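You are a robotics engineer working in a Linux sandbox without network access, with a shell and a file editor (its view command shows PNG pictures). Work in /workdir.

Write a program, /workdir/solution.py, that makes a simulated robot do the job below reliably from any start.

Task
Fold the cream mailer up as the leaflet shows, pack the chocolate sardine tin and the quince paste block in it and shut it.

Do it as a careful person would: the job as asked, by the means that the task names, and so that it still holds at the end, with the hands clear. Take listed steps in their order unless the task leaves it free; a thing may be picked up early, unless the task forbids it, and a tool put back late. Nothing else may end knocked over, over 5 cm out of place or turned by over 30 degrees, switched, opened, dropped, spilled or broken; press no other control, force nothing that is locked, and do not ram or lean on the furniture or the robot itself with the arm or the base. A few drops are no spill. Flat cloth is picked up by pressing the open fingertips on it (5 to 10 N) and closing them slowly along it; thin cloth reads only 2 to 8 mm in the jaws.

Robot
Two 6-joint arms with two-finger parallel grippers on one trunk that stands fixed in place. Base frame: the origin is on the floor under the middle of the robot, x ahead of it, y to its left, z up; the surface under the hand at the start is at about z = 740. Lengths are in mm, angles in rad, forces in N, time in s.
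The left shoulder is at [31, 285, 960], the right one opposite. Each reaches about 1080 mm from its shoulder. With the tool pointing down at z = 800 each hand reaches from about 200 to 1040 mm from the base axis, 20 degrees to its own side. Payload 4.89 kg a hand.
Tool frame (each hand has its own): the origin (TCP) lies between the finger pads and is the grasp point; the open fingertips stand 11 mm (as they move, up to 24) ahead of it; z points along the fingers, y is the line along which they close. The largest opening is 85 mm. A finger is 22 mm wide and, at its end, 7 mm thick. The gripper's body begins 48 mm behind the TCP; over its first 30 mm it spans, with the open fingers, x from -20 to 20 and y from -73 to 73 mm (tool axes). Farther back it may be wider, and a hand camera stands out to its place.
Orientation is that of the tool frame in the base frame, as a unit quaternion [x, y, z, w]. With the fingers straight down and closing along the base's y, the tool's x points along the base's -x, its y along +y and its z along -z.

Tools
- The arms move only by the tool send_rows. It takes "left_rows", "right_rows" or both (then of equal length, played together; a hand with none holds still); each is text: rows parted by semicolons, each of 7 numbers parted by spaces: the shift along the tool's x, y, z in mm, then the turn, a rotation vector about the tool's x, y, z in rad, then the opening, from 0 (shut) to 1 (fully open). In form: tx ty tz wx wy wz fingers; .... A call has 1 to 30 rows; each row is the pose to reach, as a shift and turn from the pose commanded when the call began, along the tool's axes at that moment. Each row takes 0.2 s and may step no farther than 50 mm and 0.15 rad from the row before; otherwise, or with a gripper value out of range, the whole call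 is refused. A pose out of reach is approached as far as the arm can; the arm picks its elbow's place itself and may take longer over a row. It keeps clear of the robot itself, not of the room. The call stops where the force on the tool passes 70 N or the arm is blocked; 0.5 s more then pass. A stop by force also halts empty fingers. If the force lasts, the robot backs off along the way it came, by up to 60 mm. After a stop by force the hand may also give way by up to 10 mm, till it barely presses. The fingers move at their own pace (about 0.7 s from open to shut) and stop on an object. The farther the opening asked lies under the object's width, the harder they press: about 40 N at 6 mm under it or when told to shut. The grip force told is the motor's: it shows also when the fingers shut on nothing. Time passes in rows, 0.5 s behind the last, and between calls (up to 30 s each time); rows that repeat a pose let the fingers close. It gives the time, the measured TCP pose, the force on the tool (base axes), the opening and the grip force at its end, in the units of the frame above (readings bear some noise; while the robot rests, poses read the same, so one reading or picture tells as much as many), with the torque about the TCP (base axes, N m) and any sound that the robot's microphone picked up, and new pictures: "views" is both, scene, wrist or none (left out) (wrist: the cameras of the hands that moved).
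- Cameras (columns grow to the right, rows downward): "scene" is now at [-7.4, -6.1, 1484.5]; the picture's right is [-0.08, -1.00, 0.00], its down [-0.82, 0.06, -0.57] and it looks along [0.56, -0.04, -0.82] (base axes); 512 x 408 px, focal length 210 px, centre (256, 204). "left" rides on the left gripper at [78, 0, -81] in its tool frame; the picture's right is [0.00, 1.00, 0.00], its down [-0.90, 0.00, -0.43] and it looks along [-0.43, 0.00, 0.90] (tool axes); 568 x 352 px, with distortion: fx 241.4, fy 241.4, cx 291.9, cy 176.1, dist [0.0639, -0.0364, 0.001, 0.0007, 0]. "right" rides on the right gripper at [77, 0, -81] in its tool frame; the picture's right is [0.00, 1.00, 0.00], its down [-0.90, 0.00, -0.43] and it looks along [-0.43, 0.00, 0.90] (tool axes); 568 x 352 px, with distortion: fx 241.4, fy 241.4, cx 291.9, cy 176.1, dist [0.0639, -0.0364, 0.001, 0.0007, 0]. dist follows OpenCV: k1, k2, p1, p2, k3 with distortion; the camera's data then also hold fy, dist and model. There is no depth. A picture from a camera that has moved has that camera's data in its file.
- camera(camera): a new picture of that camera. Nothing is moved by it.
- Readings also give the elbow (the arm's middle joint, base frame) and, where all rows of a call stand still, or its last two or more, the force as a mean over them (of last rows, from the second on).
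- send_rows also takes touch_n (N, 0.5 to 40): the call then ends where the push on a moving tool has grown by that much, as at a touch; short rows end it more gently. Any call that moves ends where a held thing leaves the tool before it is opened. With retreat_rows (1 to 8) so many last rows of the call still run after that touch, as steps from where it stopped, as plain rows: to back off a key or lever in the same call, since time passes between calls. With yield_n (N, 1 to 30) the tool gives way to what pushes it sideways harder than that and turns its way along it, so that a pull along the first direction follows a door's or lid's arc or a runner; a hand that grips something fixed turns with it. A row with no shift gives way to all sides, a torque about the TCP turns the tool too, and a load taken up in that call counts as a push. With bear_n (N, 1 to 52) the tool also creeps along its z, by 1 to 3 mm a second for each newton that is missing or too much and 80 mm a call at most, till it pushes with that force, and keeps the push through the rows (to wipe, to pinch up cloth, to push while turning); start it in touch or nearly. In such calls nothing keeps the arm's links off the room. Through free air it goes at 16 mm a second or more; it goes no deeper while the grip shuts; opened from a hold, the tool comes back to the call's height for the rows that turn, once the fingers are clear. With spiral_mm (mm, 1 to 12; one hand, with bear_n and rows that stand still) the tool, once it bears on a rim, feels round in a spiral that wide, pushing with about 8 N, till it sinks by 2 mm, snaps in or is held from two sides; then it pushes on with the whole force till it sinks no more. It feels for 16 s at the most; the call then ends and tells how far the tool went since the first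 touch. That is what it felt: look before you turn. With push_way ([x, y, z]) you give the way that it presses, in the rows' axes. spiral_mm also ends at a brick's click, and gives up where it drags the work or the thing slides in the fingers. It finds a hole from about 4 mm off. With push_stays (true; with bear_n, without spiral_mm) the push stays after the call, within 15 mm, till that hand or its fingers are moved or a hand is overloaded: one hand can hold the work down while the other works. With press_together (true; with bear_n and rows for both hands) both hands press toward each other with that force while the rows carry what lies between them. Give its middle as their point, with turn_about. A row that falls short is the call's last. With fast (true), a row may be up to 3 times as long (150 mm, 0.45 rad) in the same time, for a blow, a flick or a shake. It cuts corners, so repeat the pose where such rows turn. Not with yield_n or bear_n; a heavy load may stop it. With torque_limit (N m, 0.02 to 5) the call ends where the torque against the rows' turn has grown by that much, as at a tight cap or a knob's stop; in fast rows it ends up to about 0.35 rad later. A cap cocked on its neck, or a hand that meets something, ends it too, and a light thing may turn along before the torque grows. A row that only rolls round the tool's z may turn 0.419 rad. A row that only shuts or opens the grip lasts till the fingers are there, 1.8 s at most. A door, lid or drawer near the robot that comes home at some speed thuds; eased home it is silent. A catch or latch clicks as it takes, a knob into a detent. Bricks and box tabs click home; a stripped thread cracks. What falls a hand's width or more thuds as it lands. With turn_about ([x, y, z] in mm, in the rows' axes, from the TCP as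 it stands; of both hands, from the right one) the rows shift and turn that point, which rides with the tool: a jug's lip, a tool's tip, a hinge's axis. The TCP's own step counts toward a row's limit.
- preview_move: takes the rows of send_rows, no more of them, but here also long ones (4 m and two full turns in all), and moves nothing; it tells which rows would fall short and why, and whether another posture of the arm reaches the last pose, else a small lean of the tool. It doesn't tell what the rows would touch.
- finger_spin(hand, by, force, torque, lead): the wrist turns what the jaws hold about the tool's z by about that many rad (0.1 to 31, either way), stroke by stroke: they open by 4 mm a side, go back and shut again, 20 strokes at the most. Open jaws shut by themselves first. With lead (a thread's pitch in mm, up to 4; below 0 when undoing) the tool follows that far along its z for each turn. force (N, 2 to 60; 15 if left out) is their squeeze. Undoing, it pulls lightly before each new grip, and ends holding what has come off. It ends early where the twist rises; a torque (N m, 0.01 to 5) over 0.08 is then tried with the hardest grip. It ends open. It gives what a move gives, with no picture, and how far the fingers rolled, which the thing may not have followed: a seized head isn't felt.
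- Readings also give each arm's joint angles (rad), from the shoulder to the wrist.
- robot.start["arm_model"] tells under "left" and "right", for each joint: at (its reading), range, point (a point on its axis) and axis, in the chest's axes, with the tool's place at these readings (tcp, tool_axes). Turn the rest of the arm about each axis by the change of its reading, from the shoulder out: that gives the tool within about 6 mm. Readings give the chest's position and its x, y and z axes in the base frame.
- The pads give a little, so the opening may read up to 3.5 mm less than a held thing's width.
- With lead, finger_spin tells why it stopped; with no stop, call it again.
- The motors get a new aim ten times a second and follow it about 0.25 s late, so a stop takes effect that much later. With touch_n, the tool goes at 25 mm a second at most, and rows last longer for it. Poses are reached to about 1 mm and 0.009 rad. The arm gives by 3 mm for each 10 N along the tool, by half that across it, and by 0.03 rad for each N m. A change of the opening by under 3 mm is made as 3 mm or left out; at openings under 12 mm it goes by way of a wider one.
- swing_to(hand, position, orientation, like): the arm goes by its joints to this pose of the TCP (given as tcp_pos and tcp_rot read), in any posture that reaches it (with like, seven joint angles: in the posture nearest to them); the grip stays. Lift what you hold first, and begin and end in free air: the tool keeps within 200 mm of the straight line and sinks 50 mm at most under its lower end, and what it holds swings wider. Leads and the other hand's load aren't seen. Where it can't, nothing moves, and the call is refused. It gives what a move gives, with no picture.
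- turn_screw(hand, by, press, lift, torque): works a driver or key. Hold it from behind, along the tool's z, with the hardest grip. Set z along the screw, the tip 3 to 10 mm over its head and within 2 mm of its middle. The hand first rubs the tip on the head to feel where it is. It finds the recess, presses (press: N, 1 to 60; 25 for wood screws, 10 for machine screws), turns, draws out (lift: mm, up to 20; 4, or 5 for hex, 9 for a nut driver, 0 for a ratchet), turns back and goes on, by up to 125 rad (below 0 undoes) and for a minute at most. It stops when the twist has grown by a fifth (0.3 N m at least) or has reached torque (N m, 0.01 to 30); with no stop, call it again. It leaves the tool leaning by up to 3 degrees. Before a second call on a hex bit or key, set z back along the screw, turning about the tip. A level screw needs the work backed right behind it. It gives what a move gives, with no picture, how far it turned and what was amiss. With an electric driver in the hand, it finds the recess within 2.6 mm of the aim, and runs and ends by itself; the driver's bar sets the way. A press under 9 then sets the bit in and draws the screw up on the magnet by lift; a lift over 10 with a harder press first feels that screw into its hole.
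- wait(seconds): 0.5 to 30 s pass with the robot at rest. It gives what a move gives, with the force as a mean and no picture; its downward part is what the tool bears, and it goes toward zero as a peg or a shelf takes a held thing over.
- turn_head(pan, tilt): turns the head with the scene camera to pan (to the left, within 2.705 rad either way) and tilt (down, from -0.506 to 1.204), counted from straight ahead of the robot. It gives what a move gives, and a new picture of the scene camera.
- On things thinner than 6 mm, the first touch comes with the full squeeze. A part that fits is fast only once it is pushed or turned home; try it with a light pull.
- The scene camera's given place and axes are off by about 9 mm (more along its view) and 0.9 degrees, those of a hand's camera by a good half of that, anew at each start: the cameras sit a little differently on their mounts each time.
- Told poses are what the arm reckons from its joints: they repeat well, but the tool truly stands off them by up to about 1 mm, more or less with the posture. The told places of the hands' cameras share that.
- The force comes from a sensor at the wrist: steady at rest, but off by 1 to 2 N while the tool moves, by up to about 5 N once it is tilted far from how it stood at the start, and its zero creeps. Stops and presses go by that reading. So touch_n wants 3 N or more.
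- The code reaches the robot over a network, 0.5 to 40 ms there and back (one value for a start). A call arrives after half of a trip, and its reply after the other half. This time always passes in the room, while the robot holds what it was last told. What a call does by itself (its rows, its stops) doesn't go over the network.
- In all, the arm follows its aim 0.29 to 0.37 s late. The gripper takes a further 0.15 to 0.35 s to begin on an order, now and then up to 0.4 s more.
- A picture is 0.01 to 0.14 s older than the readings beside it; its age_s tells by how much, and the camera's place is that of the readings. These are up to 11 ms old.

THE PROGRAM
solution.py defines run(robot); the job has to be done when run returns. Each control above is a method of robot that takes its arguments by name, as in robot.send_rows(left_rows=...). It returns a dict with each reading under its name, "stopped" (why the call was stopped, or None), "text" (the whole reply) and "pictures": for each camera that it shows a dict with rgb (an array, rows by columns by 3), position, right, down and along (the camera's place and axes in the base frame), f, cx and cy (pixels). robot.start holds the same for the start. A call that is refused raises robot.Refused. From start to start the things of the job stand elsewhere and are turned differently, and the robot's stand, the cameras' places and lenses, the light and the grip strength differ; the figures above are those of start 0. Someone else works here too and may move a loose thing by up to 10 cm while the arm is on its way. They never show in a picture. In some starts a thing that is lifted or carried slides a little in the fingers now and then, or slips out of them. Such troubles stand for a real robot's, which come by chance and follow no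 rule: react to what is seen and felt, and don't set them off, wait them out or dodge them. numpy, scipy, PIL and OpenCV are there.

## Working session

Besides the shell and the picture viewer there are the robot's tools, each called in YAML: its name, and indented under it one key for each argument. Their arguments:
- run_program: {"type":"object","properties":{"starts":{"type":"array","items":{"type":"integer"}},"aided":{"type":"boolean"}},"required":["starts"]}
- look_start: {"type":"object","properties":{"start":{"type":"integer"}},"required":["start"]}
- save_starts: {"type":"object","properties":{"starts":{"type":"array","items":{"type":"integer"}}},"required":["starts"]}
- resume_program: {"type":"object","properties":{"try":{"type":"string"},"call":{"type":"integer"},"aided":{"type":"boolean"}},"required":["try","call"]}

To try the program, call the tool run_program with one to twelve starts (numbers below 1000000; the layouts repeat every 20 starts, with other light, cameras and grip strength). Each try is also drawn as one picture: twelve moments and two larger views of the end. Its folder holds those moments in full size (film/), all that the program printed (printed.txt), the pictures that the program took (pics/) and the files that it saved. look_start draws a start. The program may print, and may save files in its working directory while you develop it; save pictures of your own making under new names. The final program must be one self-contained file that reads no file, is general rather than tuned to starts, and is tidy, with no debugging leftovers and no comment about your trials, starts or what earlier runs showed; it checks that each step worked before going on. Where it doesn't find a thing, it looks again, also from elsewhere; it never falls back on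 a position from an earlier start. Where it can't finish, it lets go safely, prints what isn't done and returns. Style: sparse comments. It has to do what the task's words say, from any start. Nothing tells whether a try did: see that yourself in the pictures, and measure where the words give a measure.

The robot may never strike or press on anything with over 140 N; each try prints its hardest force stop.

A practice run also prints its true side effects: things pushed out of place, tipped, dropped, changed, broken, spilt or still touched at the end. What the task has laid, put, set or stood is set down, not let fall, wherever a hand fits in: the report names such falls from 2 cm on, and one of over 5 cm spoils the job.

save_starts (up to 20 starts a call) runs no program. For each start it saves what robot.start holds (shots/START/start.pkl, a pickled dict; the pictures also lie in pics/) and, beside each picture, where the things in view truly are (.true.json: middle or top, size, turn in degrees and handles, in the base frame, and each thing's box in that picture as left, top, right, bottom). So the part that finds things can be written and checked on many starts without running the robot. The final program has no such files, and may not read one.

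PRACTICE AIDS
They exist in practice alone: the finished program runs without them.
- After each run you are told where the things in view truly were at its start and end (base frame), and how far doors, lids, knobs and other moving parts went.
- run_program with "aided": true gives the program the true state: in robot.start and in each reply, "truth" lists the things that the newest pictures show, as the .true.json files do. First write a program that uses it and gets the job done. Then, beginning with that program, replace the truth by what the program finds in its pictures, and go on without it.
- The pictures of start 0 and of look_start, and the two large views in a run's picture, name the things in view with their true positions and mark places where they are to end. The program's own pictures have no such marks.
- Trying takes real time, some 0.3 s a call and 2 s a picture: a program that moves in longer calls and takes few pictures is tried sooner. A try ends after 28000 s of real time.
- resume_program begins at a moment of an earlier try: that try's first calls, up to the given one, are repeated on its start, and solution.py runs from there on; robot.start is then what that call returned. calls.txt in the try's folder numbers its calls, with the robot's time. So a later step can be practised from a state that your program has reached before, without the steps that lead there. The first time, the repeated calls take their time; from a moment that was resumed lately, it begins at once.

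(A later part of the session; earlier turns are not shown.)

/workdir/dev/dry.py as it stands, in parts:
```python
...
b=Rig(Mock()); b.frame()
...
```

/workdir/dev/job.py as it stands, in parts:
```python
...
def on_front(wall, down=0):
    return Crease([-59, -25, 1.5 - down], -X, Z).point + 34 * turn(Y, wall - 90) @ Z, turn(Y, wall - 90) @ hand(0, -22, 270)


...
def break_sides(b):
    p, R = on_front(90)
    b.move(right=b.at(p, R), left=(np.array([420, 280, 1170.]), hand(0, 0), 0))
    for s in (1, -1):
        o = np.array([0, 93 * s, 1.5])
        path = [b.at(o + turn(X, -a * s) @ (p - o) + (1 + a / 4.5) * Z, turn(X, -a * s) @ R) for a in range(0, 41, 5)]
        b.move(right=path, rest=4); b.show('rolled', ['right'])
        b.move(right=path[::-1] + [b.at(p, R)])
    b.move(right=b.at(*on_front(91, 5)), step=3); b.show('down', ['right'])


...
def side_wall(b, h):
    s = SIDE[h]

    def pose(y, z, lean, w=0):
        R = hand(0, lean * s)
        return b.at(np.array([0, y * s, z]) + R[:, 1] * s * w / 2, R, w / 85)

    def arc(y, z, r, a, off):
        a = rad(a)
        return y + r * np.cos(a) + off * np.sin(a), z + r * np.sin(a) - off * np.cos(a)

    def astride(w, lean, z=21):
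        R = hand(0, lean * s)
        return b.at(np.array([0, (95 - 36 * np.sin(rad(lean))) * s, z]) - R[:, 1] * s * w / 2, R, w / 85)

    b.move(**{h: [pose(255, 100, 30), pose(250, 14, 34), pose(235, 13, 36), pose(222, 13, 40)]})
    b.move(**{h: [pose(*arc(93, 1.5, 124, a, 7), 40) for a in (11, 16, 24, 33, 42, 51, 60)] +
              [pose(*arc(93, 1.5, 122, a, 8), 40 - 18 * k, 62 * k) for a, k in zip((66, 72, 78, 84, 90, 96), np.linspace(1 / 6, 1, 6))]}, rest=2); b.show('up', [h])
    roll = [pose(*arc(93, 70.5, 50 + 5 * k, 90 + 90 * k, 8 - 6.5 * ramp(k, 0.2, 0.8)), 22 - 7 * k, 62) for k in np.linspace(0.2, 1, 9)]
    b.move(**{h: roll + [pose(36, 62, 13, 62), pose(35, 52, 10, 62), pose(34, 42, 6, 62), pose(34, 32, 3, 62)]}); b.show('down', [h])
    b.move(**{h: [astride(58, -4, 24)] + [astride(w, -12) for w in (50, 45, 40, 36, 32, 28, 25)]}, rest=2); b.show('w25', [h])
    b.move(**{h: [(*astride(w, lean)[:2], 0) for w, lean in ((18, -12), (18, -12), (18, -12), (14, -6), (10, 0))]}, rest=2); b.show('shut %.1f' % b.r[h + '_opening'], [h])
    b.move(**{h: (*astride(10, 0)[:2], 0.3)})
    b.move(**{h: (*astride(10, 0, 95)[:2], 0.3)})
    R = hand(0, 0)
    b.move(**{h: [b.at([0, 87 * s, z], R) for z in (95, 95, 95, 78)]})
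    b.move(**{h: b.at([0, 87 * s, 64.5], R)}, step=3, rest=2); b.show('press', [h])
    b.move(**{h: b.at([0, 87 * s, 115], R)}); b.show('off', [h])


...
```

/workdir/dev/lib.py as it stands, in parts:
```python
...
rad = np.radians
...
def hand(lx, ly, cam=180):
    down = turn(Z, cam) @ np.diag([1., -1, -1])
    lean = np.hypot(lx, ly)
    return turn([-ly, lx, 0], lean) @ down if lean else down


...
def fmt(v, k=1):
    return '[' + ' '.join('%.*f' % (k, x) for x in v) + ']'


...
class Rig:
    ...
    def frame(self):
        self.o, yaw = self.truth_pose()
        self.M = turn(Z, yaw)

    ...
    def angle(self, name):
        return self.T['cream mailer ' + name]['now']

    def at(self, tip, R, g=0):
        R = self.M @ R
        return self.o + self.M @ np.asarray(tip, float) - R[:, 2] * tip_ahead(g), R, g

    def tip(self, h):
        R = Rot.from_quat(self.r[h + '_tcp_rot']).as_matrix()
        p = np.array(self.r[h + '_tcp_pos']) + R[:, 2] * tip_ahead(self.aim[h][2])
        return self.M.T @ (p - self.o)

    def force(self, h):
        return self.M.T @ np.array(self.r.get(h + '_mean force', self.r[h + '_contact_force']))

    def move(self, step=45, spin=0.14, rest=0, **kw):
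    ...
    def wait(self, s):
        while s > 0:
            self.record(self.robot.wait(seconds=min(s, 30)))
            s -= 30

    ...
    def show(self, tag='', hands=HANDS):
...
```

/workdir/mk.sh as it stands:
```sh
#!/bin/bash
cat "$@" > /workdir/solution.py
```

run_program:
  starts: [12,11]
  aided: true

```text
start 12: the program ran to its end; ended at 484 s after 205 calls; force stops 0; side effects: none; picture: runs/044_start12/film.png
truly, at the start (base frame, mm): cream mailer middle [451.0, 231.0, 741.0], turned -126.0 degrees; chocolate sardine tin middle [509.0, -100.0, 758.0], turned -54.0 degrees; cream mailer inside top [455.0, 229.0, 743.0], turned -126.0 degrees; quince paste block middle [437.0, -161.0, 758.0], turned -47.0 degrees; cream mailer left inner wall middle [572.0, 395.0, 741.0], turned to 0.0 degrees (shut 90.0, open 0.0); cream mailer left wall top middle [550.0, 365.0, 741.0], turned to 0.0 degrees (shut 90.0, open 0.0); cream mailer left outer wall middle [528.0, 334.0, 741.0], turned to -0.0 degrees (shut 90.0, open 0.0); cream mailer left front ear middle [447.0, 380.0, 741.0], turned to -0.0 degrees (shut 90.0, open 0.0); order board middle [473.0, -131.0, 744.0], turned -50.0 degrees; cream mailer left back ear middle [595.0, 270.0, 741.0], turned to 0.0 degrees (shut 90.0, open 0.0); cream mailer front wall middle [377.0, 287.0, 741.0], turned to 0.0 degrees (shut 90.0, open 0.0); cream mailer right lid wing middle [537.0, 34.0, 741.0], turned to 0.0 degrees (shut 90.0, open 0.0); cream mailer back wall middle [527.0, 176.0, 741.0], turned to -0.0 degrees (shut 90.0, open 0.0); cream mailer left lid wing middle [665.0, 208.0, 741.0], turned to 0.0 degrees (shut 90.0, open 0.0); cream mailer right back ear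 middle [456.0, 83.0, 741.0], turned to 0.0 degrees (shut 90.0, open 0.0); cream mailer tuck flap middle [671.0, 69.0, 741.0], turned to -0.0 degrees (shut 90.0, open 0.0)
truly, at the end (base frame, mm): cream mailer right inner wall middle [358.0, 116.0, 812.0], turned to 57.4 degrees (shut 90.0, open 0.0); cream mailer left wall top middle [362.0, 321.0, 810.0], turned to 93.3 degrees (shut 90.0, open 0.0); cream mailer right wall top middle [357.0, 86.0, 791.0], turned to 49.8 degrees (shut 90.0, open 0.0); cream mailer lid middle [360.0, 231.0, 808.0], turned to 91.2 degrees (shut 90.0, open 0.0); cream mailer left lid wing middle [363.0, 311.0, 783.0], turned to 93.1 degrees (shut 90.0, open 0.0); cream mailer left outer wall middle [362.0, 324.0, 776.0], turned to 89.6 degrees (shut 90.0, open 0.0); cream mailer left inner wall middle [361.0, 317.0, 776.0], turned to 86.1 degrees (shut 90.0, open 0.0); cream mailer right front ear middle [325.0, 141.0, 775.0], turned to 89.4 degrees (shut 90.0, open 0.0); cream mailer right back ear middle [390.0, 141.0, 774.0], turned to 90.7 degrees (shut 90.0, open 0.0); cream mailer right outer wall middle [358.0, 112.0, 765.0], turned to 42.1 degrees (shut 90.0, open 0.0); cream mailer front wall middle [300.0, 232.0, 776.0], turned to 89.1 degrees (shut 90.0, open 0.0); cream mailer tuck flap middle [304.0, 232.0, 775.0], turned to 88.4 degrees (shut 90.0, open 0.0); cream mailer back wall middle [418.0, 230.0, 776.0], turned to 91.1 degrees (shut 90.0, open 0.0); order board middle [473.0, -131.0, 744.0], turned -50.0 degrees
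truly, parts that move: cream mailer left inner wall turns from 90 (shut) to 0 (open) degrees: 0 at the start, 0 to 101.2 on the way, 86.1 at the end; cream mailer left wall top turns from 90 (shut) to 0 (open) degrees: 0 at the start, 0 to 99.1 on the way, 93.3 at the end; cream mailer left outer wall turns from 90 (shut) to 0 (open) degrees: -0 at the start, -0 to 90.4 on the way, 89.6 at the end; cream mailer left front ear turns from 90 (shut) to 0 (open) degrees: -0 at the start, -8.5 to 159 on the way, 89.5 at the end; cream mailer left back ear turns from 90 (shut) to 0 (open) degrees: 0 at the start, -74.7 to 151.2 on the way, 89.5 at the end; cream mailer front wall turns from 90 (shut) to 0 (open) degrees: 0 at the start, 0 to 139.1 on the way, 89.1 at the end; cream mailer right lid wing turns from 90 (shut) to 0 (open) degrees: 0 at the start, 0 to 160.8 on the way, 93.6 at the end; cream mailer back wall turns from 90 (shut) to 0 (open) degrees: -0 at the start, -0 to 160.2 on the way, 91.1 at the end
target 367.0 0 31.1404757156065 56.74586920952075
floor 0.2 1.1/1 0.6/0 0.3/-0 0.2/-0 0.2/3 0.2/5 0.2/7
  #103 stopped in row 10 (left hand): the held thing left the tool; the commanded pose is now the measured one
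  #104 heard: click, click
quince paste block [85.0, 55.0, 21.0] -47.0
grip 54.7 25.0
weight [-0.24544109 -0.30374112 -0.95      ]
  #140 stopped in row 5 (right hand): the force on the tool changed by as much as was asked; the commanded pose now lies on the row's line, as far along as the tool got
[ 4.20181306  0.05815715 13.        ] -1.0
chocolate sardine tin [106.0, 58.0, 21.0] -54.0
grip 58.0 25.6
weight [-0.07881475 -0.74127474 -0.86      ]
  #150 stopped in row 5 (right hand): the force on the tool changed by as much as was asked; the commanded pose now lies on the row's line, as far along as the tool got
[-5.79704662 -0.09285622 34.        ] 89.0
real 1047.6901750564575

start 11: the program ran to its end; ended at 218 s after 94 calls; force stops 0; side effects: parcel front is still touched; picture: runs/044_start11/film.png
truly, at the start (base frame, mm): cream mailer middle [551.0, 276.0, 741.0], turned -64.0 degrees; chocolate sardine tin middle [683.0, -162.0, 758.0], turned -130.0 degrees; cream mailer inside top [555.0, 278.0, 743.0], turned -64.0 degrees; quince paste block middle [607.0, -106.0, 758.0], turned -123.0 degrees; cream mailer left back ear middle [583.0, 421.0, 741.0], turned to 0.0 degrees (shut 90.0, open 0.0); order board middle [645.0, -134.0, 744.0], turned -126.0 degrees; cream mailer left lid wing middle [671.0, 454.0, 741.0], turned to 0.0 degrees (shut 90.0, open 0.0); cream mailer left wall top middle [479.0, 425.0, 741.0], turned to 0.0 degrees (shut 90.0, open 0.0); cream mailer left outer wall middle [495.0, 391.0, 741.0], turned to -0.0 degrees (shut 90.0, open 0.0); cream mailer left inner wall middle [462.0, 459.0, 741.0], turned to 0.0 degrees (shut 90.0, open 0.0); cream mailer back wall middle [635.0, 317.0, 741.0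], turned to -0.0 degrees (shut 90.0, open 0.0); cream mailer lid middle [718.0, 357.0, 741.0], turned to -0.0 degrees (shut 90.0, open 0.0); cream mailer left front ear middle [417.0, 340.0, 741.0], turned to -0.0 degrees (shut 90.0, open 0.0); cream mailer tuck flap middle [797.0, 396.0, 741.0], turned to -0.0 degrees (shut 90.0, open 0.0); cream mailer right inner wall middle [640.0, 94.0, 741.0], turned to 0.0 degrees (shut 90.0, open 0.0); cream mailer front wall middle [467.0, 235.0, 741.0], turned to 0.0 degrees (shut 90.0, open 0.0)
truly, at the end (base frame, mm): cream mailer middle [452.0, 287.0, 782.0], turned -90.0 degrees; chocolate sardine tin middle [683.0, -162.0, 758.0], turned -130.0 degrees; cream mailer inside top [456.0, 287.0, 783.0], turned -90.0 degrees; quince paste block middle [607.0, -106.0, 758.0], turned -123.0 degrees; cream mailer front wall middle [393.0, 299.0, 814.0], turned to 89.9 degrees (shut 90.0, open 0.0); cream mailer right front ear middle [420.0, 215.0, 845.0], turned to 90.5 degrees (shut 90.0, open 0.0); cream mailer right back ear middle [494.0, 217.0, 850.0], turned to 90.9 degrees (shut 90.0, open 0.0); cream mailer right outer wall middle [453.0, 167.0, 827.0], turned to 0.0 degrees (shut 90.0, open 0.0); cream mailer left front ear middle [419.0, 382.0, 781.0], turned to 90.5 degrees (shut 90.0, open 0.0); cream mailer back wall middle [520.0, 299.0, 813.0], turned to 75.0 degrees (shut 90.0, open 0.0); cream mailer right wall top middle [453.0, 132.0, 841.0], turned to 0.0 degrees (shut 90.0, open 0.0); cream mailer left back ear middle [494.0, 385.0, 786.0], turned to 89.0 degrees (shut 90.0, open 0.0); cream mailer left outer wall middle [452.0, 409.0, 745.0], turned to 14.8 degrees (shut 90.0, open 0.0); cream mailer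 right inner wall middle [453.0, 97.0, 854.0], turned to -0.0 degrees (shut 90.0, open 0.0); cream mailer lid middle [574.0, 323.0, 877.0], turned to -36.9 degrees (shut 90.0, open 0.0); cream mailer right lid wing middle [575.0, 223.0, 916.0], turned to -0.0 degrees (shut 90.0, open 0.0)
truly, parts that move: cream mailer left back ear turns from 90 (shut) to 0 (open) degrees: 0 at the start, -73.2 to 153.9 on the way, 89 at the end; cream mailer left lid wing turns from 90 (shut) to 0 (open) degrees: 0 at the start, 0 to 4.8 on the way, 1.2 at the end; cream mailer left wall top turns from 90 (shut) to 0 (open) degrees: 0 at the start, 0 to 0 on the way, 0 at the end; cream mailer left outer wall turns from 90 (shut) to 0 (open) degrees: -0 at the start, -0 to 14.8 on the way, 14.8 at the end; cream mailer left inner wall turns from 90 (shut) to 0 (open) degrees: 0 at the start, 0 to 0 on the way, -0 at the end; cream mailer back wall turns from 90 (shut) to 0 (open) degrees: -0 at the start, -0 to 159.7 on the way, 75 at the end; cream mailer lid turns from 90 (shut) to 0 (open) degrees: -0 at the start, -69.5 to 43 on the way, -36.9 at the end; cream mailer left front ear turns from 90 (shut) to 0 (open) degrees: -0 at the start, -8.6 to 156.6 on the way, 90.5 at the end
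target 453.0 0 62.57826081334229 121.1253746292982
floor 0.4 0.3/0 0.0/0 0.5/-0 0.3/-1 1.2/0 1.6/2 2.0/3
floor 0.4 0.7/-1 0.5/-0 -0.1/-1 -0.2/-0 0.6/2 0.5/4 0.3/7
  #94 right hand out of reach, approached as far as the arm can: row 6 (row 6: the arm would meet the other arm; short by 11.0 mm and 0.07 rad)
failed out of reach
real 439.9085764884949
```

```bash
cd /workdir && cat > nt.sh <<'EOF'
#!/bin/bash
# nt.sh run first last : compact notes
awk -v a=$2 -v b=$3 '{n=substr($1,2)+0; if(n>=a&&n<=b)print}' runs/$1/notes.txt | sed -E 's/\.[0-9]([] ])/\1/g; s/ t0//' | sed -E "${4:-s/zzz//}"
EOF
chmod +x nt.sh; ./nt.sh 044_start12 1 135 | grep -E "LOOK|up |down|w25|shut|press|side"; echo; ./nt.sh 044_start11 85 100
```

```text
#12 31s LOOK square  M[-4 1 -1] 
#30 65s LOOK front  M[1 -0 0] fw=81 lfe=-1 rfe=-1
#46 97s up L[91 99 147] F[0 -2 0] M[0 0 -0] bw=56 fw=81 lfe=-1 lwing=2 l=40 rfe=-1
#47 99s down L[88 44 102] F[2 0 2] M[0 0 -0] bw=63 fw=81 lfe=-1 lwing=1 l=35 rfe=-1
#48 101s down L[77 29 52] F[2 -1 0] R[-14 20 6] F[-5 -7 39] M[0 0 -0] bw=76 fw=81 lfe=-1 lwing=1 l=19 rfe=-1
#55 124s LOOK back  M[-0 0 -0] bw=87 fw=81 lbe=-41 lfe=-1 lwing=1 l=-38 rbe=-41 rfe=-1
#70 169s LOOK rightears  M[0 0 -0] bw=82 fw=71 lbe=-41 lfe=-1 lwing=1 l=-38 rbe=93 rfe=89
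#86 210s LOOK leftears  M[0 -1 0] bw=73 fw=88 lbe=87 lfe=92 l=-38 rbe=93 rfe=89
#92 227s down R[-57 -25 33] F[-0 -0 5] M[1 0 0] bw=74 fw=91 lbe=86 lfe=91 low=11 l=-38 rbe=92 rfe=89 riw=1 row=11 rwt=1
#99 246s LOOK raised  M[0 0 0] bw=91 fw=91 lbe=87 lfe=91 low=11 l=-11 rbe=92 rfe=89 riw=1 row=11 rwt=1
#101 253s up L[-0 117 112] F[1 0 0] M[-0 -0 -0] bw=90 fw=91 lbe=90 lfe=91 liw=6 lwing=1 low=90 lwt=7 l=-12 rbe=92 rfe=89 row=11
#102 257s down L[0 65 31] F[0 -0 2] M[-0 -0 -0] bw=90 fw=91 lbe=90 lfe=91 liw=26 lwing=1 low=90 lwt=99 l=-12 rbe=92 rfe=89 row=11
#103 260s w25 L[-0 90 18] F[0 3 2] M[-0 -1 -0] bw=90 fw=91 lbe=90 lfe=90 liw=100 lwing=1 low=90 lwt=79 l=-12 rbe=92 rfe=89 row=11
#104 262s shut 9 L[-0 89 21] F[-0 0 -2] M[0 -0 -0] t1 bw=90 fw=91 lbe=90 lfe=90 liw=101 lwing=1 low=90 lwt=79 l=-12 rbe=92 rfe=89 row=11
#108 268s press L[-0 86 71] F[-3 -0 20] M[0 -0 -0] bw=90 fw=91 lbe=90 lfe=90 liw=87 lwing=1 low=90 lwt=92 l=-12 rbe=92 rfe=89 row=11
#110 273s LOOK leftside  M[0 -0 -0] bw=90 fw=91 lbe=90 lfe=90 liw=87 low=90 lwt=92 l=-12 rbe=92 rfe=89 row=11 rwt=1
#114 280s side L[-33 89 41] F[-3 0 7] M[-0 -0 -0] bw=90 fw=91 lbe=90 lfe=90 liw=88 lwing=1 low=90 lwt=92 rbe=92 rfe=89 row=11 rwt=1
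#119 293s up R[0 -116 112] F[-0 0 0] M[0 -0 0] fw=90 lbe=90 lfe=90 liw=86 low=90 lwt=94 rbe=92 rfe=90 riw=6 row=90 rwt=7
#120 296s down R[-0 -64 31] F[0 0 1] M[-0 -0 0] bw=90 fw=90 lbe=90 lfe=90 liw=86 low=90 lwt=94 rbe=92 rfe=90 riw=26 row=90 rwt=99
#121 299s w25 R[-0 -89 19] F[0 0 3] M[-1 -0 0] bw=90 fw=90 lbe=90 lfe=90 liw=86 low=90 lwt=94 rbe=92 rfe=92 riw=97 row=90 rwt=74
#122 301s shut 9 R[-0 -90 20] F[-0 -0 -1] M[-0 -0 0] bw=90 fw=90 lbe=90 lfe=90 liw=86 low=90 lwt=94 rbe=90 rfe=90 riw=114 row=90 rwt=66
#126 307s press R[0 -86 72] F[-0 -3 17] M[-0 -0 0] fw=90 lbe=90 lfe=90 liw=86 low=90 lwt=94 rbe=90 rfe=90 riw=66 row=50 rwt=53
#128 312s LOOK rightside  M[-0 -0 0] bw=90 fw=90 lbe=90 lfe=90 liw=86 lwing=1 low=90 lwt=94 l=-13 rbe=91 rfe=89
#132 319s LOOK box  M[-1 -0 0] lfe=90 liw=86 lwing=1 low=90 lwt=93 l=-13 rbe=91 rfe=89 riw=60 rwt=52

#86 196s rest L[28 180 55] F[-1 -0 -2] M[-0 0 0] bw=75 fw=88 lbe=89 lfe=-1 lwing=1 rbe=91 rfe=90
#89 204s over L[-34 60 28] F[-1 0 -1] R[-60 -24 34] F[-0 -2 9] M[-1 0 0] bw=75 fw=88 lbe=89 lfe=157 lwing=1 rbe=91 rfe=90
#91 210s rest L[-28 185 56] F[-2 -0 -2] M[-1 0 0] bw=75 fw=88 lbe=89 lfe=91 lwing=1 rbe=91 rfe=90
#92 214s LOOK leftears  M[-1 0 0] bw=75 fw=88 lbe=89 lfe=91 l=-37 rbe=91 rfe=90
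```

View /workdir/runs/044_start11/film.png

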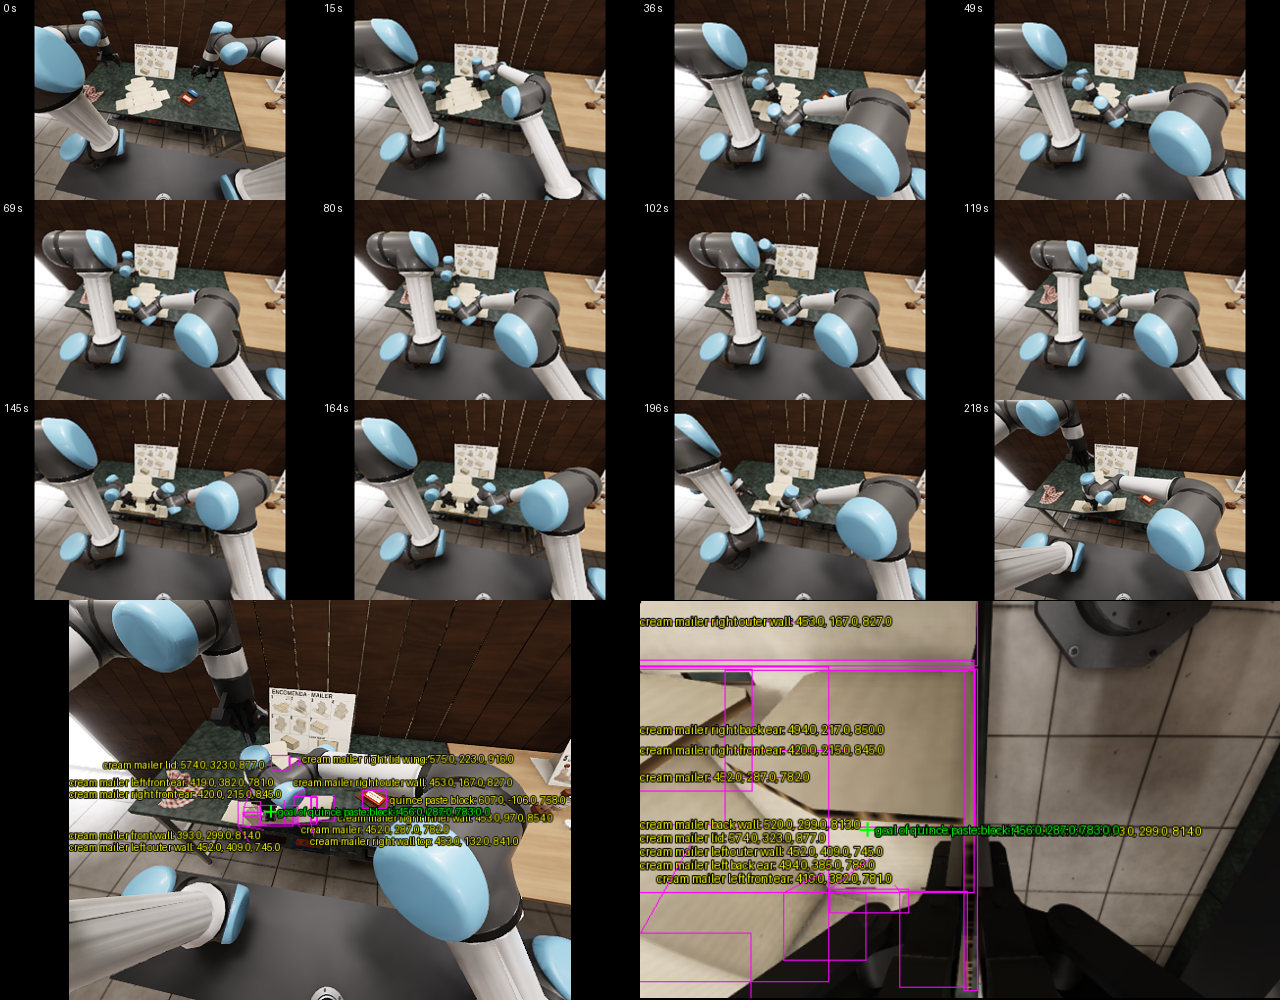

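```bash
cd /workdir && python3 - <<'EOF'
s=open('dev/job.py').read()
s=s.replace("left=(np.array([420, 280, 1170.]), hand(0, 0), 0))","left=b.at([70, 210, 400], hand(0, 10, 140)))")
s=s.replace("""    b.move(**{h: [(*astride(w, lean)[:2], 0) for w, lean in ((18, -12), (18, -12), (18, -12), (14, -6), (10, 0))]}, rest=2); b.show('shut %.1f' % b.r[h + '_opening'], [h])
    b.move(**{h: (*astride(10, 0)[:2], 0.3)})
""","""    b.move(**{h: [(*astride(*q)[:2], 0) for q in ((18, -12), (18, -12), (18, -12), (16, -9, 19.5), (14, -6, 17), (12, -3, 14.5), (10, 0, 12), (10, 0, 10))]}, rest=2); b.show('shut %.1f' % b.r[h + '_opening'], [h])
    b.move(**{h: (*astride(10, 0, 11)[:2], 0.3)}); b.show('opened', [h])
""")
open('dev/job.py','w').write(s)
EOF
./mk.sh dev/lib.py dev/job.py dev/e12.py; python3 dev/dry.py "b.move(left=park(b,'left')); take_front(b); look(b,'l',['left']); break_sides(b); b.move(left=park(b,'left'))"
```

```text
28 s 6:pinch 7:LOOK l 9:rolled 11:rolled 13:down
```

run_program:
  starts: [11,13]
  aided: true

```text
start 11: the program ran to its end; ended at 470 s after 204 calls; force stops 0; side effects: none; picture: runs/045_start11/film.png
truly, at the start (base frame, mm): cream mailer middle [551.0, 276.0, 741.0], turned -64.0 degrees; chocolate sardine tin middle [683.0, -162.0, 758.0], turned -130.0 degrees; cream mailer inside top [555.0, 278.0, 743.0], turned -64.0 degrees; quince paste block middle [607.0, -106.0, 758.0], turned -123.0 degrees; cream mailer left back ear middle [583.0, 421.0, 741.0], turned to 0.0 degrees (shut 90.0, open 0.0); order board middle [645.0, -134.0, 744.0], turned -126.0 degrees; cream mailer left lid wing middle [671.0, 454.0, 741.0], turned to 0.0 degrees (shut 90.0, open 0.0); cream mailer left wall top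 middle [479.0, 425.0, 741.0], turned to 0.0 degrees (shut 90.0, open 0.0); cream mailer left outer wall middle [495.0, 391.0, 741.0], turned to -0.0 degrees (shut 90.0, open 0.0); cream mailer left inner wall middle [462.0, 459.0, 741.0], turned to 0.0 degrees (shut 90.0, open 0.0); cream mailer back wall middle [635.0, 317.0, 741.0], turned to -0.0 degrees (shut 90.0, open 0.0); cream mailer lid middle [718.0, 357.0, 741.0], turned to -0.0 degrees (shut 90.0, open 0.0); cream mailer left front ear middle [417.0, 340.0, 741.0], turned to -0.0 degrees (shut 90.0, open 0.0); cream mailer tuck flap middle [797.0, 396.0, 741.0], turned to -0.0 degrees (shut 90.0, open 0.0); cream mailer right inner wall middle [640.0, 94.0, 741.0], turned to 0.0 degrees (shut 90.0, open 0.0); cream mailer front wall middle [467.0, 235.0, 741.0], turned to 0.0 degrees (shut 90.0, open 0.0)
truly, at the end (base frame, mm): cream mailer right wall top middle [451.0, 190.0, 811.0], turned to 86.4 degrees (shut 90.0, open 0.0); cream mailer left wall top middle [448.0, 370.0, 811.0], turned to 89.0 degrees (shut 90.0, open 0.0); cream mailer lid middle [450.0, 280.0, 808.0], turned to 91.4 degrees (shut 90.0, open 0.0); cream mailer right lid wing middle [453.0, 199.0, 782.0], turned to 93.2 degrees (shut 90.0, open 0.0); cream mailer left lid wing middle [450.0, 360.0, 783.0], turned to 93.8 degrees (shut 90.0, open 0.0); cream mailer right inner wall middle [451.0, 193.0, 777.0], turned to 93.0 degrees (shut 90.0, open 0.0); cream mailer right outer wall middle [451.0, 186.0, 776.0], turned to 89.6 degrees (shut 90.0, open 0.0); cream mailer left outer wall middle [448.0, 373.0, 776.0], turned to 89.6 degrees (shut 90.0, open 0.0); cream mailer left inner wall middle [448.0, 366.0, 777.0],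 turned to 90.4 degrees (shut 90.0, open 0.0); cream mailer front wall middle [390.0, 279.0, 776.0], turned to 89.5 degrees (shut 90.0, open 0.0); cream mailer tuck flap middle [393.0, 279.0, 775.0], turned to 88.2 degrees (shut 90.0, open 0.0); cream mailer back wall middle [508.0, 281.0, 776.0], turned to 90.9 degrees (shut 90.0, open 0.0)
truly, parts that move: cream mailer left back ear turns from 90 (shut) to 0 (open) degrees: 0 at the start, -73.1 to 152.8 on the way, 89.5 at the end; cream mailer left lid wing turns from 90 (shut) to 0 (open) degrees: 0 at the start, 0 to 161.3 on the way, 93.8 at the end; cream mailer left wall top turns from 90 (shut) to 0 (open) degrees: 0 at the start, 0 to 99.3 on the way, 89 at the end; cream mailer left outer wall turns from 90 (shut) to 0 (open) degrees: -0 at the start, -0 to 90.4 on the way, 89.6 at the end; cream mailer left inner wall turns from 90 (shut) to 0 (open) degrees: 0 at the start, 0 to 109.1 on the way, 90.4 at the end; cream mailer back wall turns from 90 (shut) to 0 (open) degrees: -0 at the start, -0 to 159.7 on the way, 90.9 at the end; cream mailer lid turns from 90 (shut) to 0 (open) degrees: -0 at the start, -69.4 to 91.4 on the way, 91.4 at the end; cream mailer left front ear turns from 90 (shut) to 0 (open) degrees: -0 at the start, -9.5 to 155.6 on the way, 89.5 at the end
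target 453.0 0 62.57826081334229 121.1253746292982
floor 0.4 1.0/0 -0.0/0 0.2/0 -0.3/1 0.2/1 0.3/4 0.4/7
  #107 heard: click, click
  #125 heard: click, click
quince paste block [85.0, 55.0, 21.0] -123.0
grip 55.2 20.0
weight [-0.27122465  0.53454391 -1.61      ]
  #139 stopped in row 5 (right hand): the force on the tool changed by as much as was asked; the commanded pose now lies on the row's line, as far along as the tool got
[ 3.66067323 -0.39373474 13.        ] -179.0
chocolate sardine tin [106.0, 58.0, 21.0] -130.0
grip 58.1 19.7
weight [-0.23683515  0.19393069 -0.56      ]
  #149 stopped in row 5 (right hand): the force on the tool changed by as much as was asked; the commanded pose now lies on the row's line, as far along as the tool got
[-6.33796782 -0.22888009 34.        ] -89.0
real 874.9279260635376

start 13: the program ran to its end; ended at 279 s after 119 calls; force stops 1, the hardest at 114 N; side effects: parcel front is still touched; picture: runs/045_start13/film.png
truly, at the start (base frame, mm): cream mailer middle [391.0, 104.0, 741.0], turned -90.0 degrees; chocolate sardine tin middle [390.0, -251.0, 758.0], turned -11.0 degrees; cream mailer inside top [395.0, 104.0, 743.0], turned -90.0 degrees; quince paste block middle [380.0, -344.0, 758.0], turned -4.0 degrees; cream mailer lid middle [576.0, 104.0, 741.0], turned to -0.0 degrees (shut 90.0, open 0.0); order board middle [385.0, -297.0, 744.0], turned -7.0 degrees; cream mailer back wall middle [485.0, 104.0, 741.0], turned to -0.0 degrees (shut 90.0, open 0.0); cream mailer right lid wing middle [576.0, -4.0, 741.0], turned to 0.0 degrees (shut 90.0, open 0.0); cream mailer tuck flap middle [665.0, 103.0, 741.0], turned to -0.0 degrees (shut 90.0, open 0.0); cream mailer right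 back ear middle [483.0, -12.0, 741.0], turned to 0.0 degrees (shut 90.0, open 0.0); cream mailer left lid wing middle [577.0, 211.0, 741.0], turned to 0.0 degrees (shut 90.0, open 0.0); leaflet middle [811.0, 83.0, 873.0], turned -91.0 degrees; cream mailer left back ear middle [484.0, 220.0, 741.0], turned to 0.0 degrees (shut 90.0, open 0.0); cream mailer right outer wall middle [390.0, -24.0, 741.0], turned to -0.0 degrees (shut 90.0, open 0.0); cream mailer left outer wall middle [391.0, 232.0, 741.0], turned to -0.0 degrees (shut 90.0, open 0.0); cream mailer right wall top middle [390.0, -62.0, 741.0], turned to 0.0 degrees (shut 90.0, open 0.0)
truly, at the end (base frame, mm): cream mailer middle [353.0, 102.0, 742.0], turned -90.0 degrees; chocolate sardine tin middle [390.0, -251.0, 758.0], turned -11.0 degrees; cream mailer inside top [357.0, 102.0, 743.0], turned -90.0 degrees; quince paste block middle [380.0, -344.0, 758.0], turned -4.0 degrees; cream mailer front wall middle [295.0, 102.0, 776.0], turned to 90.9 degrees (shut 90.0, open 0.0); cream mailer left inner wall middle [353.0, 209.0, 811.0], turned to 66.9 degrees (shut 90.0, open 0.0); cream mailer left front ear middle [321.0, 192.0, 774.0], turned to 90.1 degrees (shut 90.0, open 0.0); cream mailer right front ear middle [322.0, 11.0, 774.0], turned to 88.6 degrees (shut 90.0, open 0.0); cream mailer left wall top middle [353.0, 241.0, 796.0], turned to 45.0 degrees (shut 90.0, open 0.0); cream mailer left outer wall middle [353.0, 218.0, 767.0], turned to 48.1 degrees (shut 90.0, open 0.0); cream mailer left back ear middle [387.0, 194.0, 776.0], turned to 85.4 degrees (shut 90.0, open 0.0); cream mailer right back ear middle [388.0, 13.0, 776.0], turned to 91.2 degrees (shut 90.0, open 0.0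); cream mailer left lid wing middle [428.0, 210.0, 866.0], turned to 1.3 degrees (shut 90.0, open 0.0); cream mailer right outer wall middle [354.0, -26.0, 748.0], turned to 10.5 degrees (shut 90.0, open 0.0); cream mailer back wall middle [414.0, 102.0, 776.0], turned to 88.0 degrees (shut 90.0, open 0.0); cream mailer lid middle [429.0, 102.0, 866.0], turned to -12.5 degrees (shut 90.0, open 0.0)
truly, parts that move: cream mailer lid turns from 90 (shut) to 0 (open) degrees: -0 at the start, -70.4 to 41.6 on the way, -12.5 at the end; cream mailer back wall turns from 90 (shut) to 0 (open) degrees: -0 at the start, -0 to 159.8 on the way, 88 at the end; cream mailer right lid wing turns from 90 (shut) to 0 (open) degrees: 0 at the start, 0 to 0 on the way, -0 at the end; cream mailer tuck flap turns from 90 (shut) to 0 (open) degrees: -0 at the start, -0 to -0 on the way, -0 at the end; cream mailer right back ear turns from 90 (shut) to 0 (open) degrees: 0 at the start, -73.3 to 158 on the way, 91.2 at the end; cream mailer left lid wing turns from 90 (shut) to 0 (open) degrees: 0 at the start, 0 to 9.8 on the way, 1.3 at the end; cream mailer left back ear turns from 90 (shut) to 0 (open) degrees: 0 at the start, -73.3 to 150.4 on the way, 85.4 at the end; cream mailer right outer wall turns from 90 (shut) to 0 (open) degrees: -0 at the start, -0 to 29.9 on the way, 10.5 at the end
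target 351.0 0 66.63373420460914 66.13214616703418
floor 0.4 1.3/-0 0.5/0 0.2/0 1.0/-0 1.1/2 1.5/4
floor 0.4 1.1/0 0.5/0 0.1/1 1.2/2 1.3/2 1.3/3 2.0/5
floor 0.4 1.1/0 0.7/0 0.1/0 0.4/2 0.2/4 0.6/5
  #119 stopped in row 2 (left hand): the force on the tool passed its limit at 114 N (the readings are from after the stop); the commanded pose is now the measured one
failed stopped in row 2 (left hand): the force on the tool passed its limit at 114 N (the readings are from after the stop); the commanded pose is now the measured one
real 500.1585783958435
```

```bash
cd /workdir && F='s/ (lfe|rfe|rbe|lwing|l|row|rwt|riw)=-?[0-9]+//g'; ./nt.sh 045_start13 58 135 "$F"; echo; ./nt.sh 045_start11 99 127 | sed -E 's/ (lfe|rfe|rbe|lbe|lwing|l|fw|bw)=-?[0-9]+//g'; grep -A14 "call 119" runs/045_start13/log.txt | cut -c1-200
```

```text
#59 119s rest  M[0 0 -0] bw=89 fw=81 lbe=-40
#60 122s off L[110 239 189] F[-0 0 0] R[-14 21 6] F[-3 -6 40] M[0 0 -0] bw=86 fw=81 lbe=-40
#62 128s LOOK back  M[0 0 0] bw=86 fw=81 lbe=-40
#68 145s over L[0 34 3] F[-9 4 45] R[38 -58 30] F[-0 -1 1] M[0 0 0] bw=82 fw=81 lbe=-40
#70 151s rest R[28 -180 55] F[-0 -0 1] M[0 -0 -0] bw=82 fw=81 lbe=-40
#73 159s over L[0 34 3] F[-9 3 45] R[-41 -59 31] F[0 -0 2] M[0 -0 -0] bw=82 fw=71 lbe=-40
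#75 166s rest R[-32 -184 54] F[0 -0 1] M[0 -0 -0] bw=82 fw=71 lbe=-40
#77 172s LOOK rightears  M[0 -0 -0] bw=82 fw=71 lbe=-40
#82 181s pinch L[29 219 189] F[-0 0 0] R[-59 -24 35] F[0 2 6] M[0 -0 -0] bw=81 fw=88
#85 190s over L[37 58 30] F[-1 3 1] R[-59 -24 34] F[-0 -1 9] M[1 -1 -0] bw=75 fw=88 lbe=150
#87 196s rest L[28 179 55] F[-0 1 1] M[0 -0 -0] bw=72 fw=88 lbe=86
#90 204s over L[-35 59 28] F[-0 2 1] R[-60 -25 32] F[-1 -2 7] M[0 -1 -0] bw=73 fw=88 lbe=86
#92 211s rest L[-28 184 55] F[-0 1 1] M[0 -1 0] bw=73 fw=88 lbe=86
#93 214s LOOK leftears  M[0 -1 -0] bw=73 fw=88 lbe=86
#95 219s rolled R[-58 24 114] F[-0 -0 1] M[-0 22 -0] t40 bw=73 fw=90 lbe=86 low=30 lwt=6
#97 225s rolled R[-59 -62 81] F[0 -0 3] M[-0 -23 0] t39 bw=73 fw=90 lbe=86 low=11
#99 229s down R[-57 -24 33] F[-1 -1 8] M[0 -0 -0] bw=74 fw=91 lbe=86 low=11
#102 237s lid 108 L[52 124 136] F[0 2 2] M[-0 -0 0] t2 bw=92 fw=92 lbe=86 lwt=1
#104 242s rest  M[0 -1 -0] bw=91 fw=91 lbe=86 lwt=1
#106 247s LOOK raised  M[0 -1 -0] bw=91 fw=91 lbe=86 low=10
#108 255s up L[0 116 112] F[-0 2 1] M[-0 -0 0] bw=89 fw=91 lbe=90 liw=6 low=90 lwt=7
#109 258s down L[0 64 31] F[0 0 2] M[0 -0 -0] bw=89 fw=91 lbe=90 liw=26 low=90 lwt=99
#110 261s w25 L[0 90 18] F[0 2 0] M[0 -0 -0] bw=89 fw=91 lbe=90 liw=106 low=90 lwt=66
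#111 264s shut 9 L[0 89 18] F[-4 2 24] M[0 -0 -0] bw=89 fw=91 lbe=90 liw=118 low=90 lwt=62
#112 265s opened L[0 89 11] F[-0 0 -0] M[0 0 -0] bw=89 fw=91 lbe=90 liw=103 low=90 lwt=68
#115 270s press L[0 86 72] F[-5 2 22] M[0 0 0] bw=88 fw=91 lbe=89 liw=71 low=51 lwt=48
#116 271s off L[0 87 114] F[0 0 -0] M[0 0 0] bw=88 fw=91 lbe=86 liw=66 low=51 lwt=48
#117 274s LOOK leftside  M[0 0 0] bw=88 fw=91 lbe=86 liw=66 low=51

#100 246s up L[0 117 112] F[-0 0 -0] M[-0 -0 -0] liw=6 low=90 lwt=7 row=11
#101 250s down L[0 65 30] F[-0 -0 2] M[-0 -0 -0] liw=27 low=90 lwt=99 row=11
#102 252s w25 L[1 90 19] F[0 -3 3] M[0 0 -0] liw=96 low=90 lwt=74 row=11
#103 255s shut 9 L[0 90 18] F[-4 -0 26] M[0 0 -0] liw=109 low=90 lwt=71 row=11
#104 256s opened L[0 90 10] F[0 -0 0] M[-0 -0 -0] liw=103 low=90 lwt=77 row=11 rwt=1
#107 261s press L[1 87 71] F[-4 -1 20] M[-0 -0 0] liw=90 low=90 lwt=90 row=11
#108 262s off L[0 87 114] F[-0 -0 -0] M[-0 -0 0] liw=90 low=90 lwt=90 row=11
#109 265s LOOK leftside  M[-0 -0 0] liw=90 low=90 lwt=90 row=11 rwt=1
#113 272s side L[-32 89 42] F[-2 -0 12] M[-0 -0 0] liw=90 low=90 lwt=90 row=11 rwt=1
#116 276s off R[-59 -25 120] F[0 0 -0] M[0 -0 0] liw=90 low=90 lwt=90
#118 283s up R[-0 -117 111] F[0 -1 0] M[0 0 0] liw=90 low=90 lwt=90 riw=6 row=90 rwt=7
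#119 286s down R[-0 -64 31] F[0 0 2] M[0 0 0] liw=90 low=90 lwt=90 riw=26 row=90 rwt=100
#120 289s w25 R[0 -89 19] F[-0 3 2] M[-0 -0 0] liw=90 low=90 lwt=90 riw=96 row=90 rwt=74
#121 292s shut 9 R[0 -89 19] F[-3 -3 20] M[-0 -0 0] liw=90 low=90 lwt=90 riw=113 row=90 rwt=67
#122 293s opened R[0 -90 11] F[0 0 0] M[-0 -0 0] liw=90 low=90 lwt=90 riw=105 row=90 rwt=74
#125 298s press R[-0 -85 72] F[-2 0 15] M[-0 -0 0] liw=90 low=90 lwt=90 riw=93 row=90 rwt=87
#126 299s off R[0 -87 115] F[0 0 0] M[-0 -0 0] liw=90 low=90 lwt=90 riw=93 row=90 rwt=86
#127 302s LOOK rightside  M[0 -0 0] liw=90 low=90 lwt=90 riw=93 rwt=86
--- call 119
time: 278.8
left_tcp_pos: [320.8, 189.1, 836.6]
left_tcp_rot: [-0.002, 1.0, -0.001, -0.005]
left_contact_force: [-0.2, 0.7, 0.5]
left_wrist_torque: [-0.09, -0.02, 0.0]
left_opening: 34.4
left_grip_force: 0.0
left_joint angles: [0.326, -0.054, 0.0, 2.515, 2.452, 1.566, 0.33]
left_elbow: [36.0, 420.9, 1384.0]
right_tcp_pos: [295.3, 68.7, 793.8]
right_tcp_rot: [0.694, -0.693, -0.144, -0.132]
right_contact_force: [-0.9, -0.3, 1.9]
right_wrist_torque: [0.05, -0.06, 0.02]
right_opening: 2.9
```

```bash
cd /workdir
cat > dev/e13.py <<'EOF'


def run(robot):
    b = Rig(robot); b.frame()
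    b.aim['right'] = b.at(*on_front(91, 5))
    h, s = 'left', 1

    def astride(d, z, lean=12):
        R = hand(0, -lean * s)
        w = (d + 36 * np.sin(rad(lean))) / np.cos(rad(lean))
        return b.at(np.array([0, (95 - d) * s, z]) + R[:, 1] * s * w / 2, R, w / 85)

    def show(t):
        print(t, 'w%.1f' % b.r[h + '_opening'], fmt(b.tip(h)), fmt(b.force(h)), fmt(b.force('right')), [b.angle('left ' + n) for n in ('outer wall', 'wall top', 'inner wall')])

    b.move(**{h: [astride(55, 20, 4)] + [astride(d, 17) for d in (41, 36, 31, 27)]}, rest=2); show('27')
    for d, z in ((22, 17), (17, 17), (10.5, 17), (10.5, 14), (10.5, 11), (10.5, 8), (7, 8), (7, 5)):
        b.move(**{h: astride(d, z)}, rest=2); show('%s %s' % (d, z))
    b.move(**{h: astride(22, 8)}, rest=2); show('open')
    b.wait(3); show('later')
EOF
./mk.sh dev/lib.py dev/job.py dev/e13.py
```

```text
(no output)
```

resume_program:
  try: "045_start13"
  call: 109
  aided: true

```text
start 13: the program ran to its end; ended at 277 s after 11 calls; force stops 0; side effects: parcel front is still touched; parcel left side is still touched; picture: runs/046_start13/film.png
truly, at the start (base frame, mm): cream mailer middle [391.0, 104.0, 741.0], turned -90.0 degrees; chocolate sardine tin middle [390.0, -251.0, 758.0], turned -11.0 degrees; cream mailer inside top [395.0, 104.0, 743.0], turned -90.0 degrees; quince paste block middle [380.0, -344.0, 758.0], turned -4.0 degrees; cream mailer lid middle [576.0, 104.0, 741.0], turned to -0.0 degrees (shut 90.0, open 0.0); order board middle [385.0, -297.0, 744.0], turned -7.0 degrees; cream mailer back wall middle [485.0, 104.0, 741.0], turned to -0.0 degrees (shut 90.0, open 0.0); cream mailer right lid wing middle [576.0, -4.0, 741.0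], turned to 0.0 degrees (shut 90.0, open 0.0); cream mailer tuck flap middle [665.0, 103.0, 741.0], turned to -0.0 degrees (shut 90.0, open 0.0); cream mailer right back ear middle [483.0, -12.0, 741.0], turned to 0.0 degrees (shut 90.0, open 0.0); cream mailer left lid wing middle [577.0, 211.0, 741.0], turned to 0.0 degrees (shut 90.0, open 0.0); leaflet middle [811.0, 83.0, 873.0], turned -91.0 degrees; cream mailer left back ear middle [484.0, 220.0, 741.0], turned to 0.0 degrees (shut 90.0, open 0.0); cream mailer right outer wall middle [390.0, -24.0, 741.0], turned to -0.0 degrees (shut 90.0, open 0.0); cream mailer left outer wall middle [391.0, 232.0, 741.0], turned to -0.0 degrees (shut 90.0, open 0.0); cream mailer right wall top middle [390.0, -62.0, 741.0], turned to 0.0 degrees (shut 90.0, open 0.0)
truly, at the end (base frame, mm): cream mailer middle [353.0, 100.0, 742.0], turned -90.0 degrees; chocolate sardine tin middle [390.0, -251.0, 758.0], turned -11.0 degrees; quince paste block middle [380.0, -344.0, 758.0], turned -4.0 degrees; cream mailer left inner wall middle [353.0, 186.0, 778.0], turned to 101.8 degrees (shut 90.0, open 0.0); cream mailer left outer wall middle [353.0, 193.0, 776.0], turned to 90.4 degrees (shut 90.0, open 0.0); cream mailer left front ear middle [321.0, 190.0, 774.0], turned to 90.0 degrees (shut 90.0, open 0.0); cream mailer left back ear middle [386.0, 190.0, 775.0], turned to 90.0 degrees (shut 90.0, open 0.0); cream mailer front wall middle [295.0, 100.0, 776.0], turned to 91.1 degrees (shut 90.0, open 0.0); cream mailer left wall top middle [353.0, 190.0, 811.0], turned to 77.5 degrees (shut 90.0, open 0.0); cream mailer right front ear middle [321.0, 10.0, 774.0], turned to 88.6 degrees (shut 90.0, open 0.0); cream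 mailer back wall middle [413.0, 100.0, 776.0], turned to 88.9 degrees (shut 90.0, open 0.0); cream mailer right back ear middle [387.0, 11.0, 775.0], turned to 91.2 degrees (shut 90.0, open 0.0); cream mailer right outer wall middle [353.0, -27.0, 748.0], turned to 10.5 degrees (shut 90.0, open 0.0); cream mailer left lid wing middle [426.0, 208.0, 867.0], turned to 1.3 degrees (shut 90.0, open 0.0); cream mailer lid middle [427.0, 100.0, 866.0], turned to -12.3 degrees (shut 90.0, open 0.0); cream mailer right wall top middle [354.0, -64.0, 755.0], turned to 1.1 degrees (shut 90.0, open 0.0)
truly, parts that move: cream mailer lid turns from 90 (shut) to 0 (open) degrees: -0 at the start, -70.4 to 41.6 on the way, -12.3 at the end; cream mailer back wall turns from 90 (shut) to 0 (open) degrees: -0 at the start, -0 to 159.8 on the way, 88.9 at the end; cream mailer right lid wing turns from 90 (shut) to 0 (open) degrees: 0 at the start, 0 to 0 on the way, -0 at the end; cream mailer tuck flap turns from 90 (shut) to 0 (open) degrees: -0 at the start, -0 to -0 on the way, -0 at the end; cream mailer right back ear turns from 90 (shut) to 0 (open) degrees: 0 at the start, -73.3 to 158 on the way, 91.2 at the end; cream mailer left lid wing turns from 90 (shut) to 0 (open) degrees: 0 at the start, 0 to 9.8 on the way, 1.3 at the end; cream mailer left back ear turns from 90 (shut) to 0 (open) degrees: 0 at the start, -73.3 to 150.4 on the way, 90 at the end; cream mailer right outer wall turns from 90 (shut) to 0 (open) degrees: -0 at the start, -0 to 29.9 on the way, 10.5 at the end
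27 w36.5 [0.3 84.5 21.0] [-0.1 -1.5 3.3] [-0.0 -1.9 3.5] [90.3, 98.6, 61.5]
22 17 w31.9 [0.1 87.8 21.4] [-0.5 -2.5 5.2] [-0.1 0.4 3.7] [90.0, 85.5, 79.7]
17 17 w26.8 [0.3 89.8 21.1] [-1.1 -1.7 8.1] [0.5 0.7 4.0] [90.2, 75.0, 95.2]
10.5 17 w21.3 [0.3 92.0 21.2] [0.8 -2.8 9.0] [0.5 1.1 3.8] [90.4, 68.8, 107.3]
10.5 14 w20.7 [0.7 92.2 19.8] [-2.8 -1.6 14.6] [1.0 1.5 4.0] [90.4, 68.8, 107.6]
10.5 11 w21.3 [0.3 92.5 19.1] [-1.4 -0.6 18.6] [1.1 1.4 3.2] [90.4, 68.7, 107.8]
10.5 8 w20.7 [0.8 93.7 15.3] [-0.3 2.1 18.6] [0.9 0.3 2.7] [90.4, 68.7, 109.8]
7 8 w18.8 [0.8 94.4 14.7] [-0.5 1.0 17.4] [0.9 -0.1 2.6] [90.4, 70.1, 110.0]
7 5 w19.2 [0.7 94.5 13.8] [-1.7 0.9 22.9] [1.2 -0.1 2.2] [90.4, 75.6, 104.6]
open w31.9 [-0.9 90.0 11.4] [1.3 5.3 4.7] [-1.7 -5.0 2.6] [90.4, 77.5, 101.8]
later w31.9 [-0.9 89.9 11.5] [1.3 5.0 3.6] [-1.9 -5.5 2.9] [90.4, 77.5, 101.8]
```

```bash
cd /workdir
cat > dev/e13.py <<'EOF'


def run(robot):
    b = Rig(robot); b.frame()
    b.aim['right'] = b.at(*on_front(91, 5))
    h, s = 'left', 1

    def astride(d, z, lean=12, g=None):
        R = hand(0, -lean * s)
        w = (d + 44 * np.sin(rad(lean))) / np.cos(rad(lean))
        p, R, _ = b.at(np.array([0, (94.5 - d) * s, z]) + R[:, 1] * s * w / 2, R, w / 85)
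        return p, R, (w - 1.7) / 85 if g is None else g

    def show(t):
        print(t, 'w%.1f' % b.r[h + '_opening'], fmt(b.tip(h)), fmt(b.force(h)), fmt(b.r[h + '_wrist_torque'], 2), fmt(b.force('right')), [b.angle('left ' + n) for n in ('outer wall', 'wall top', 'inner wall')], b.T['cream mailer']['tilt'])

    b.move(**{h: [astride(55, 20, 4)] + [astride(d, 17) for d in (41, 36, 31, 27, 23, 19, 16)]}, rest=2); show('16')
    b.move(**{h: astride(9.5, 16, 12, 0)}, rest=3); show('shut')
    for lean, z in ((15, 14), (18, 12), (21, 10.5), (24, 9)):
        b.move(**{h: astride(9.5, z, lean, 0)}, rest=1); show('%s %s' % (lean, z))
    b.move(**{h: astride(9.5, 12, 20, 0.45)}, rest=2); show('open')
    b.wait(3); show('later')
EOF
./mk.sh dev/lib.py dev/job.py dev/e13.py
```

```text
(no output)
```

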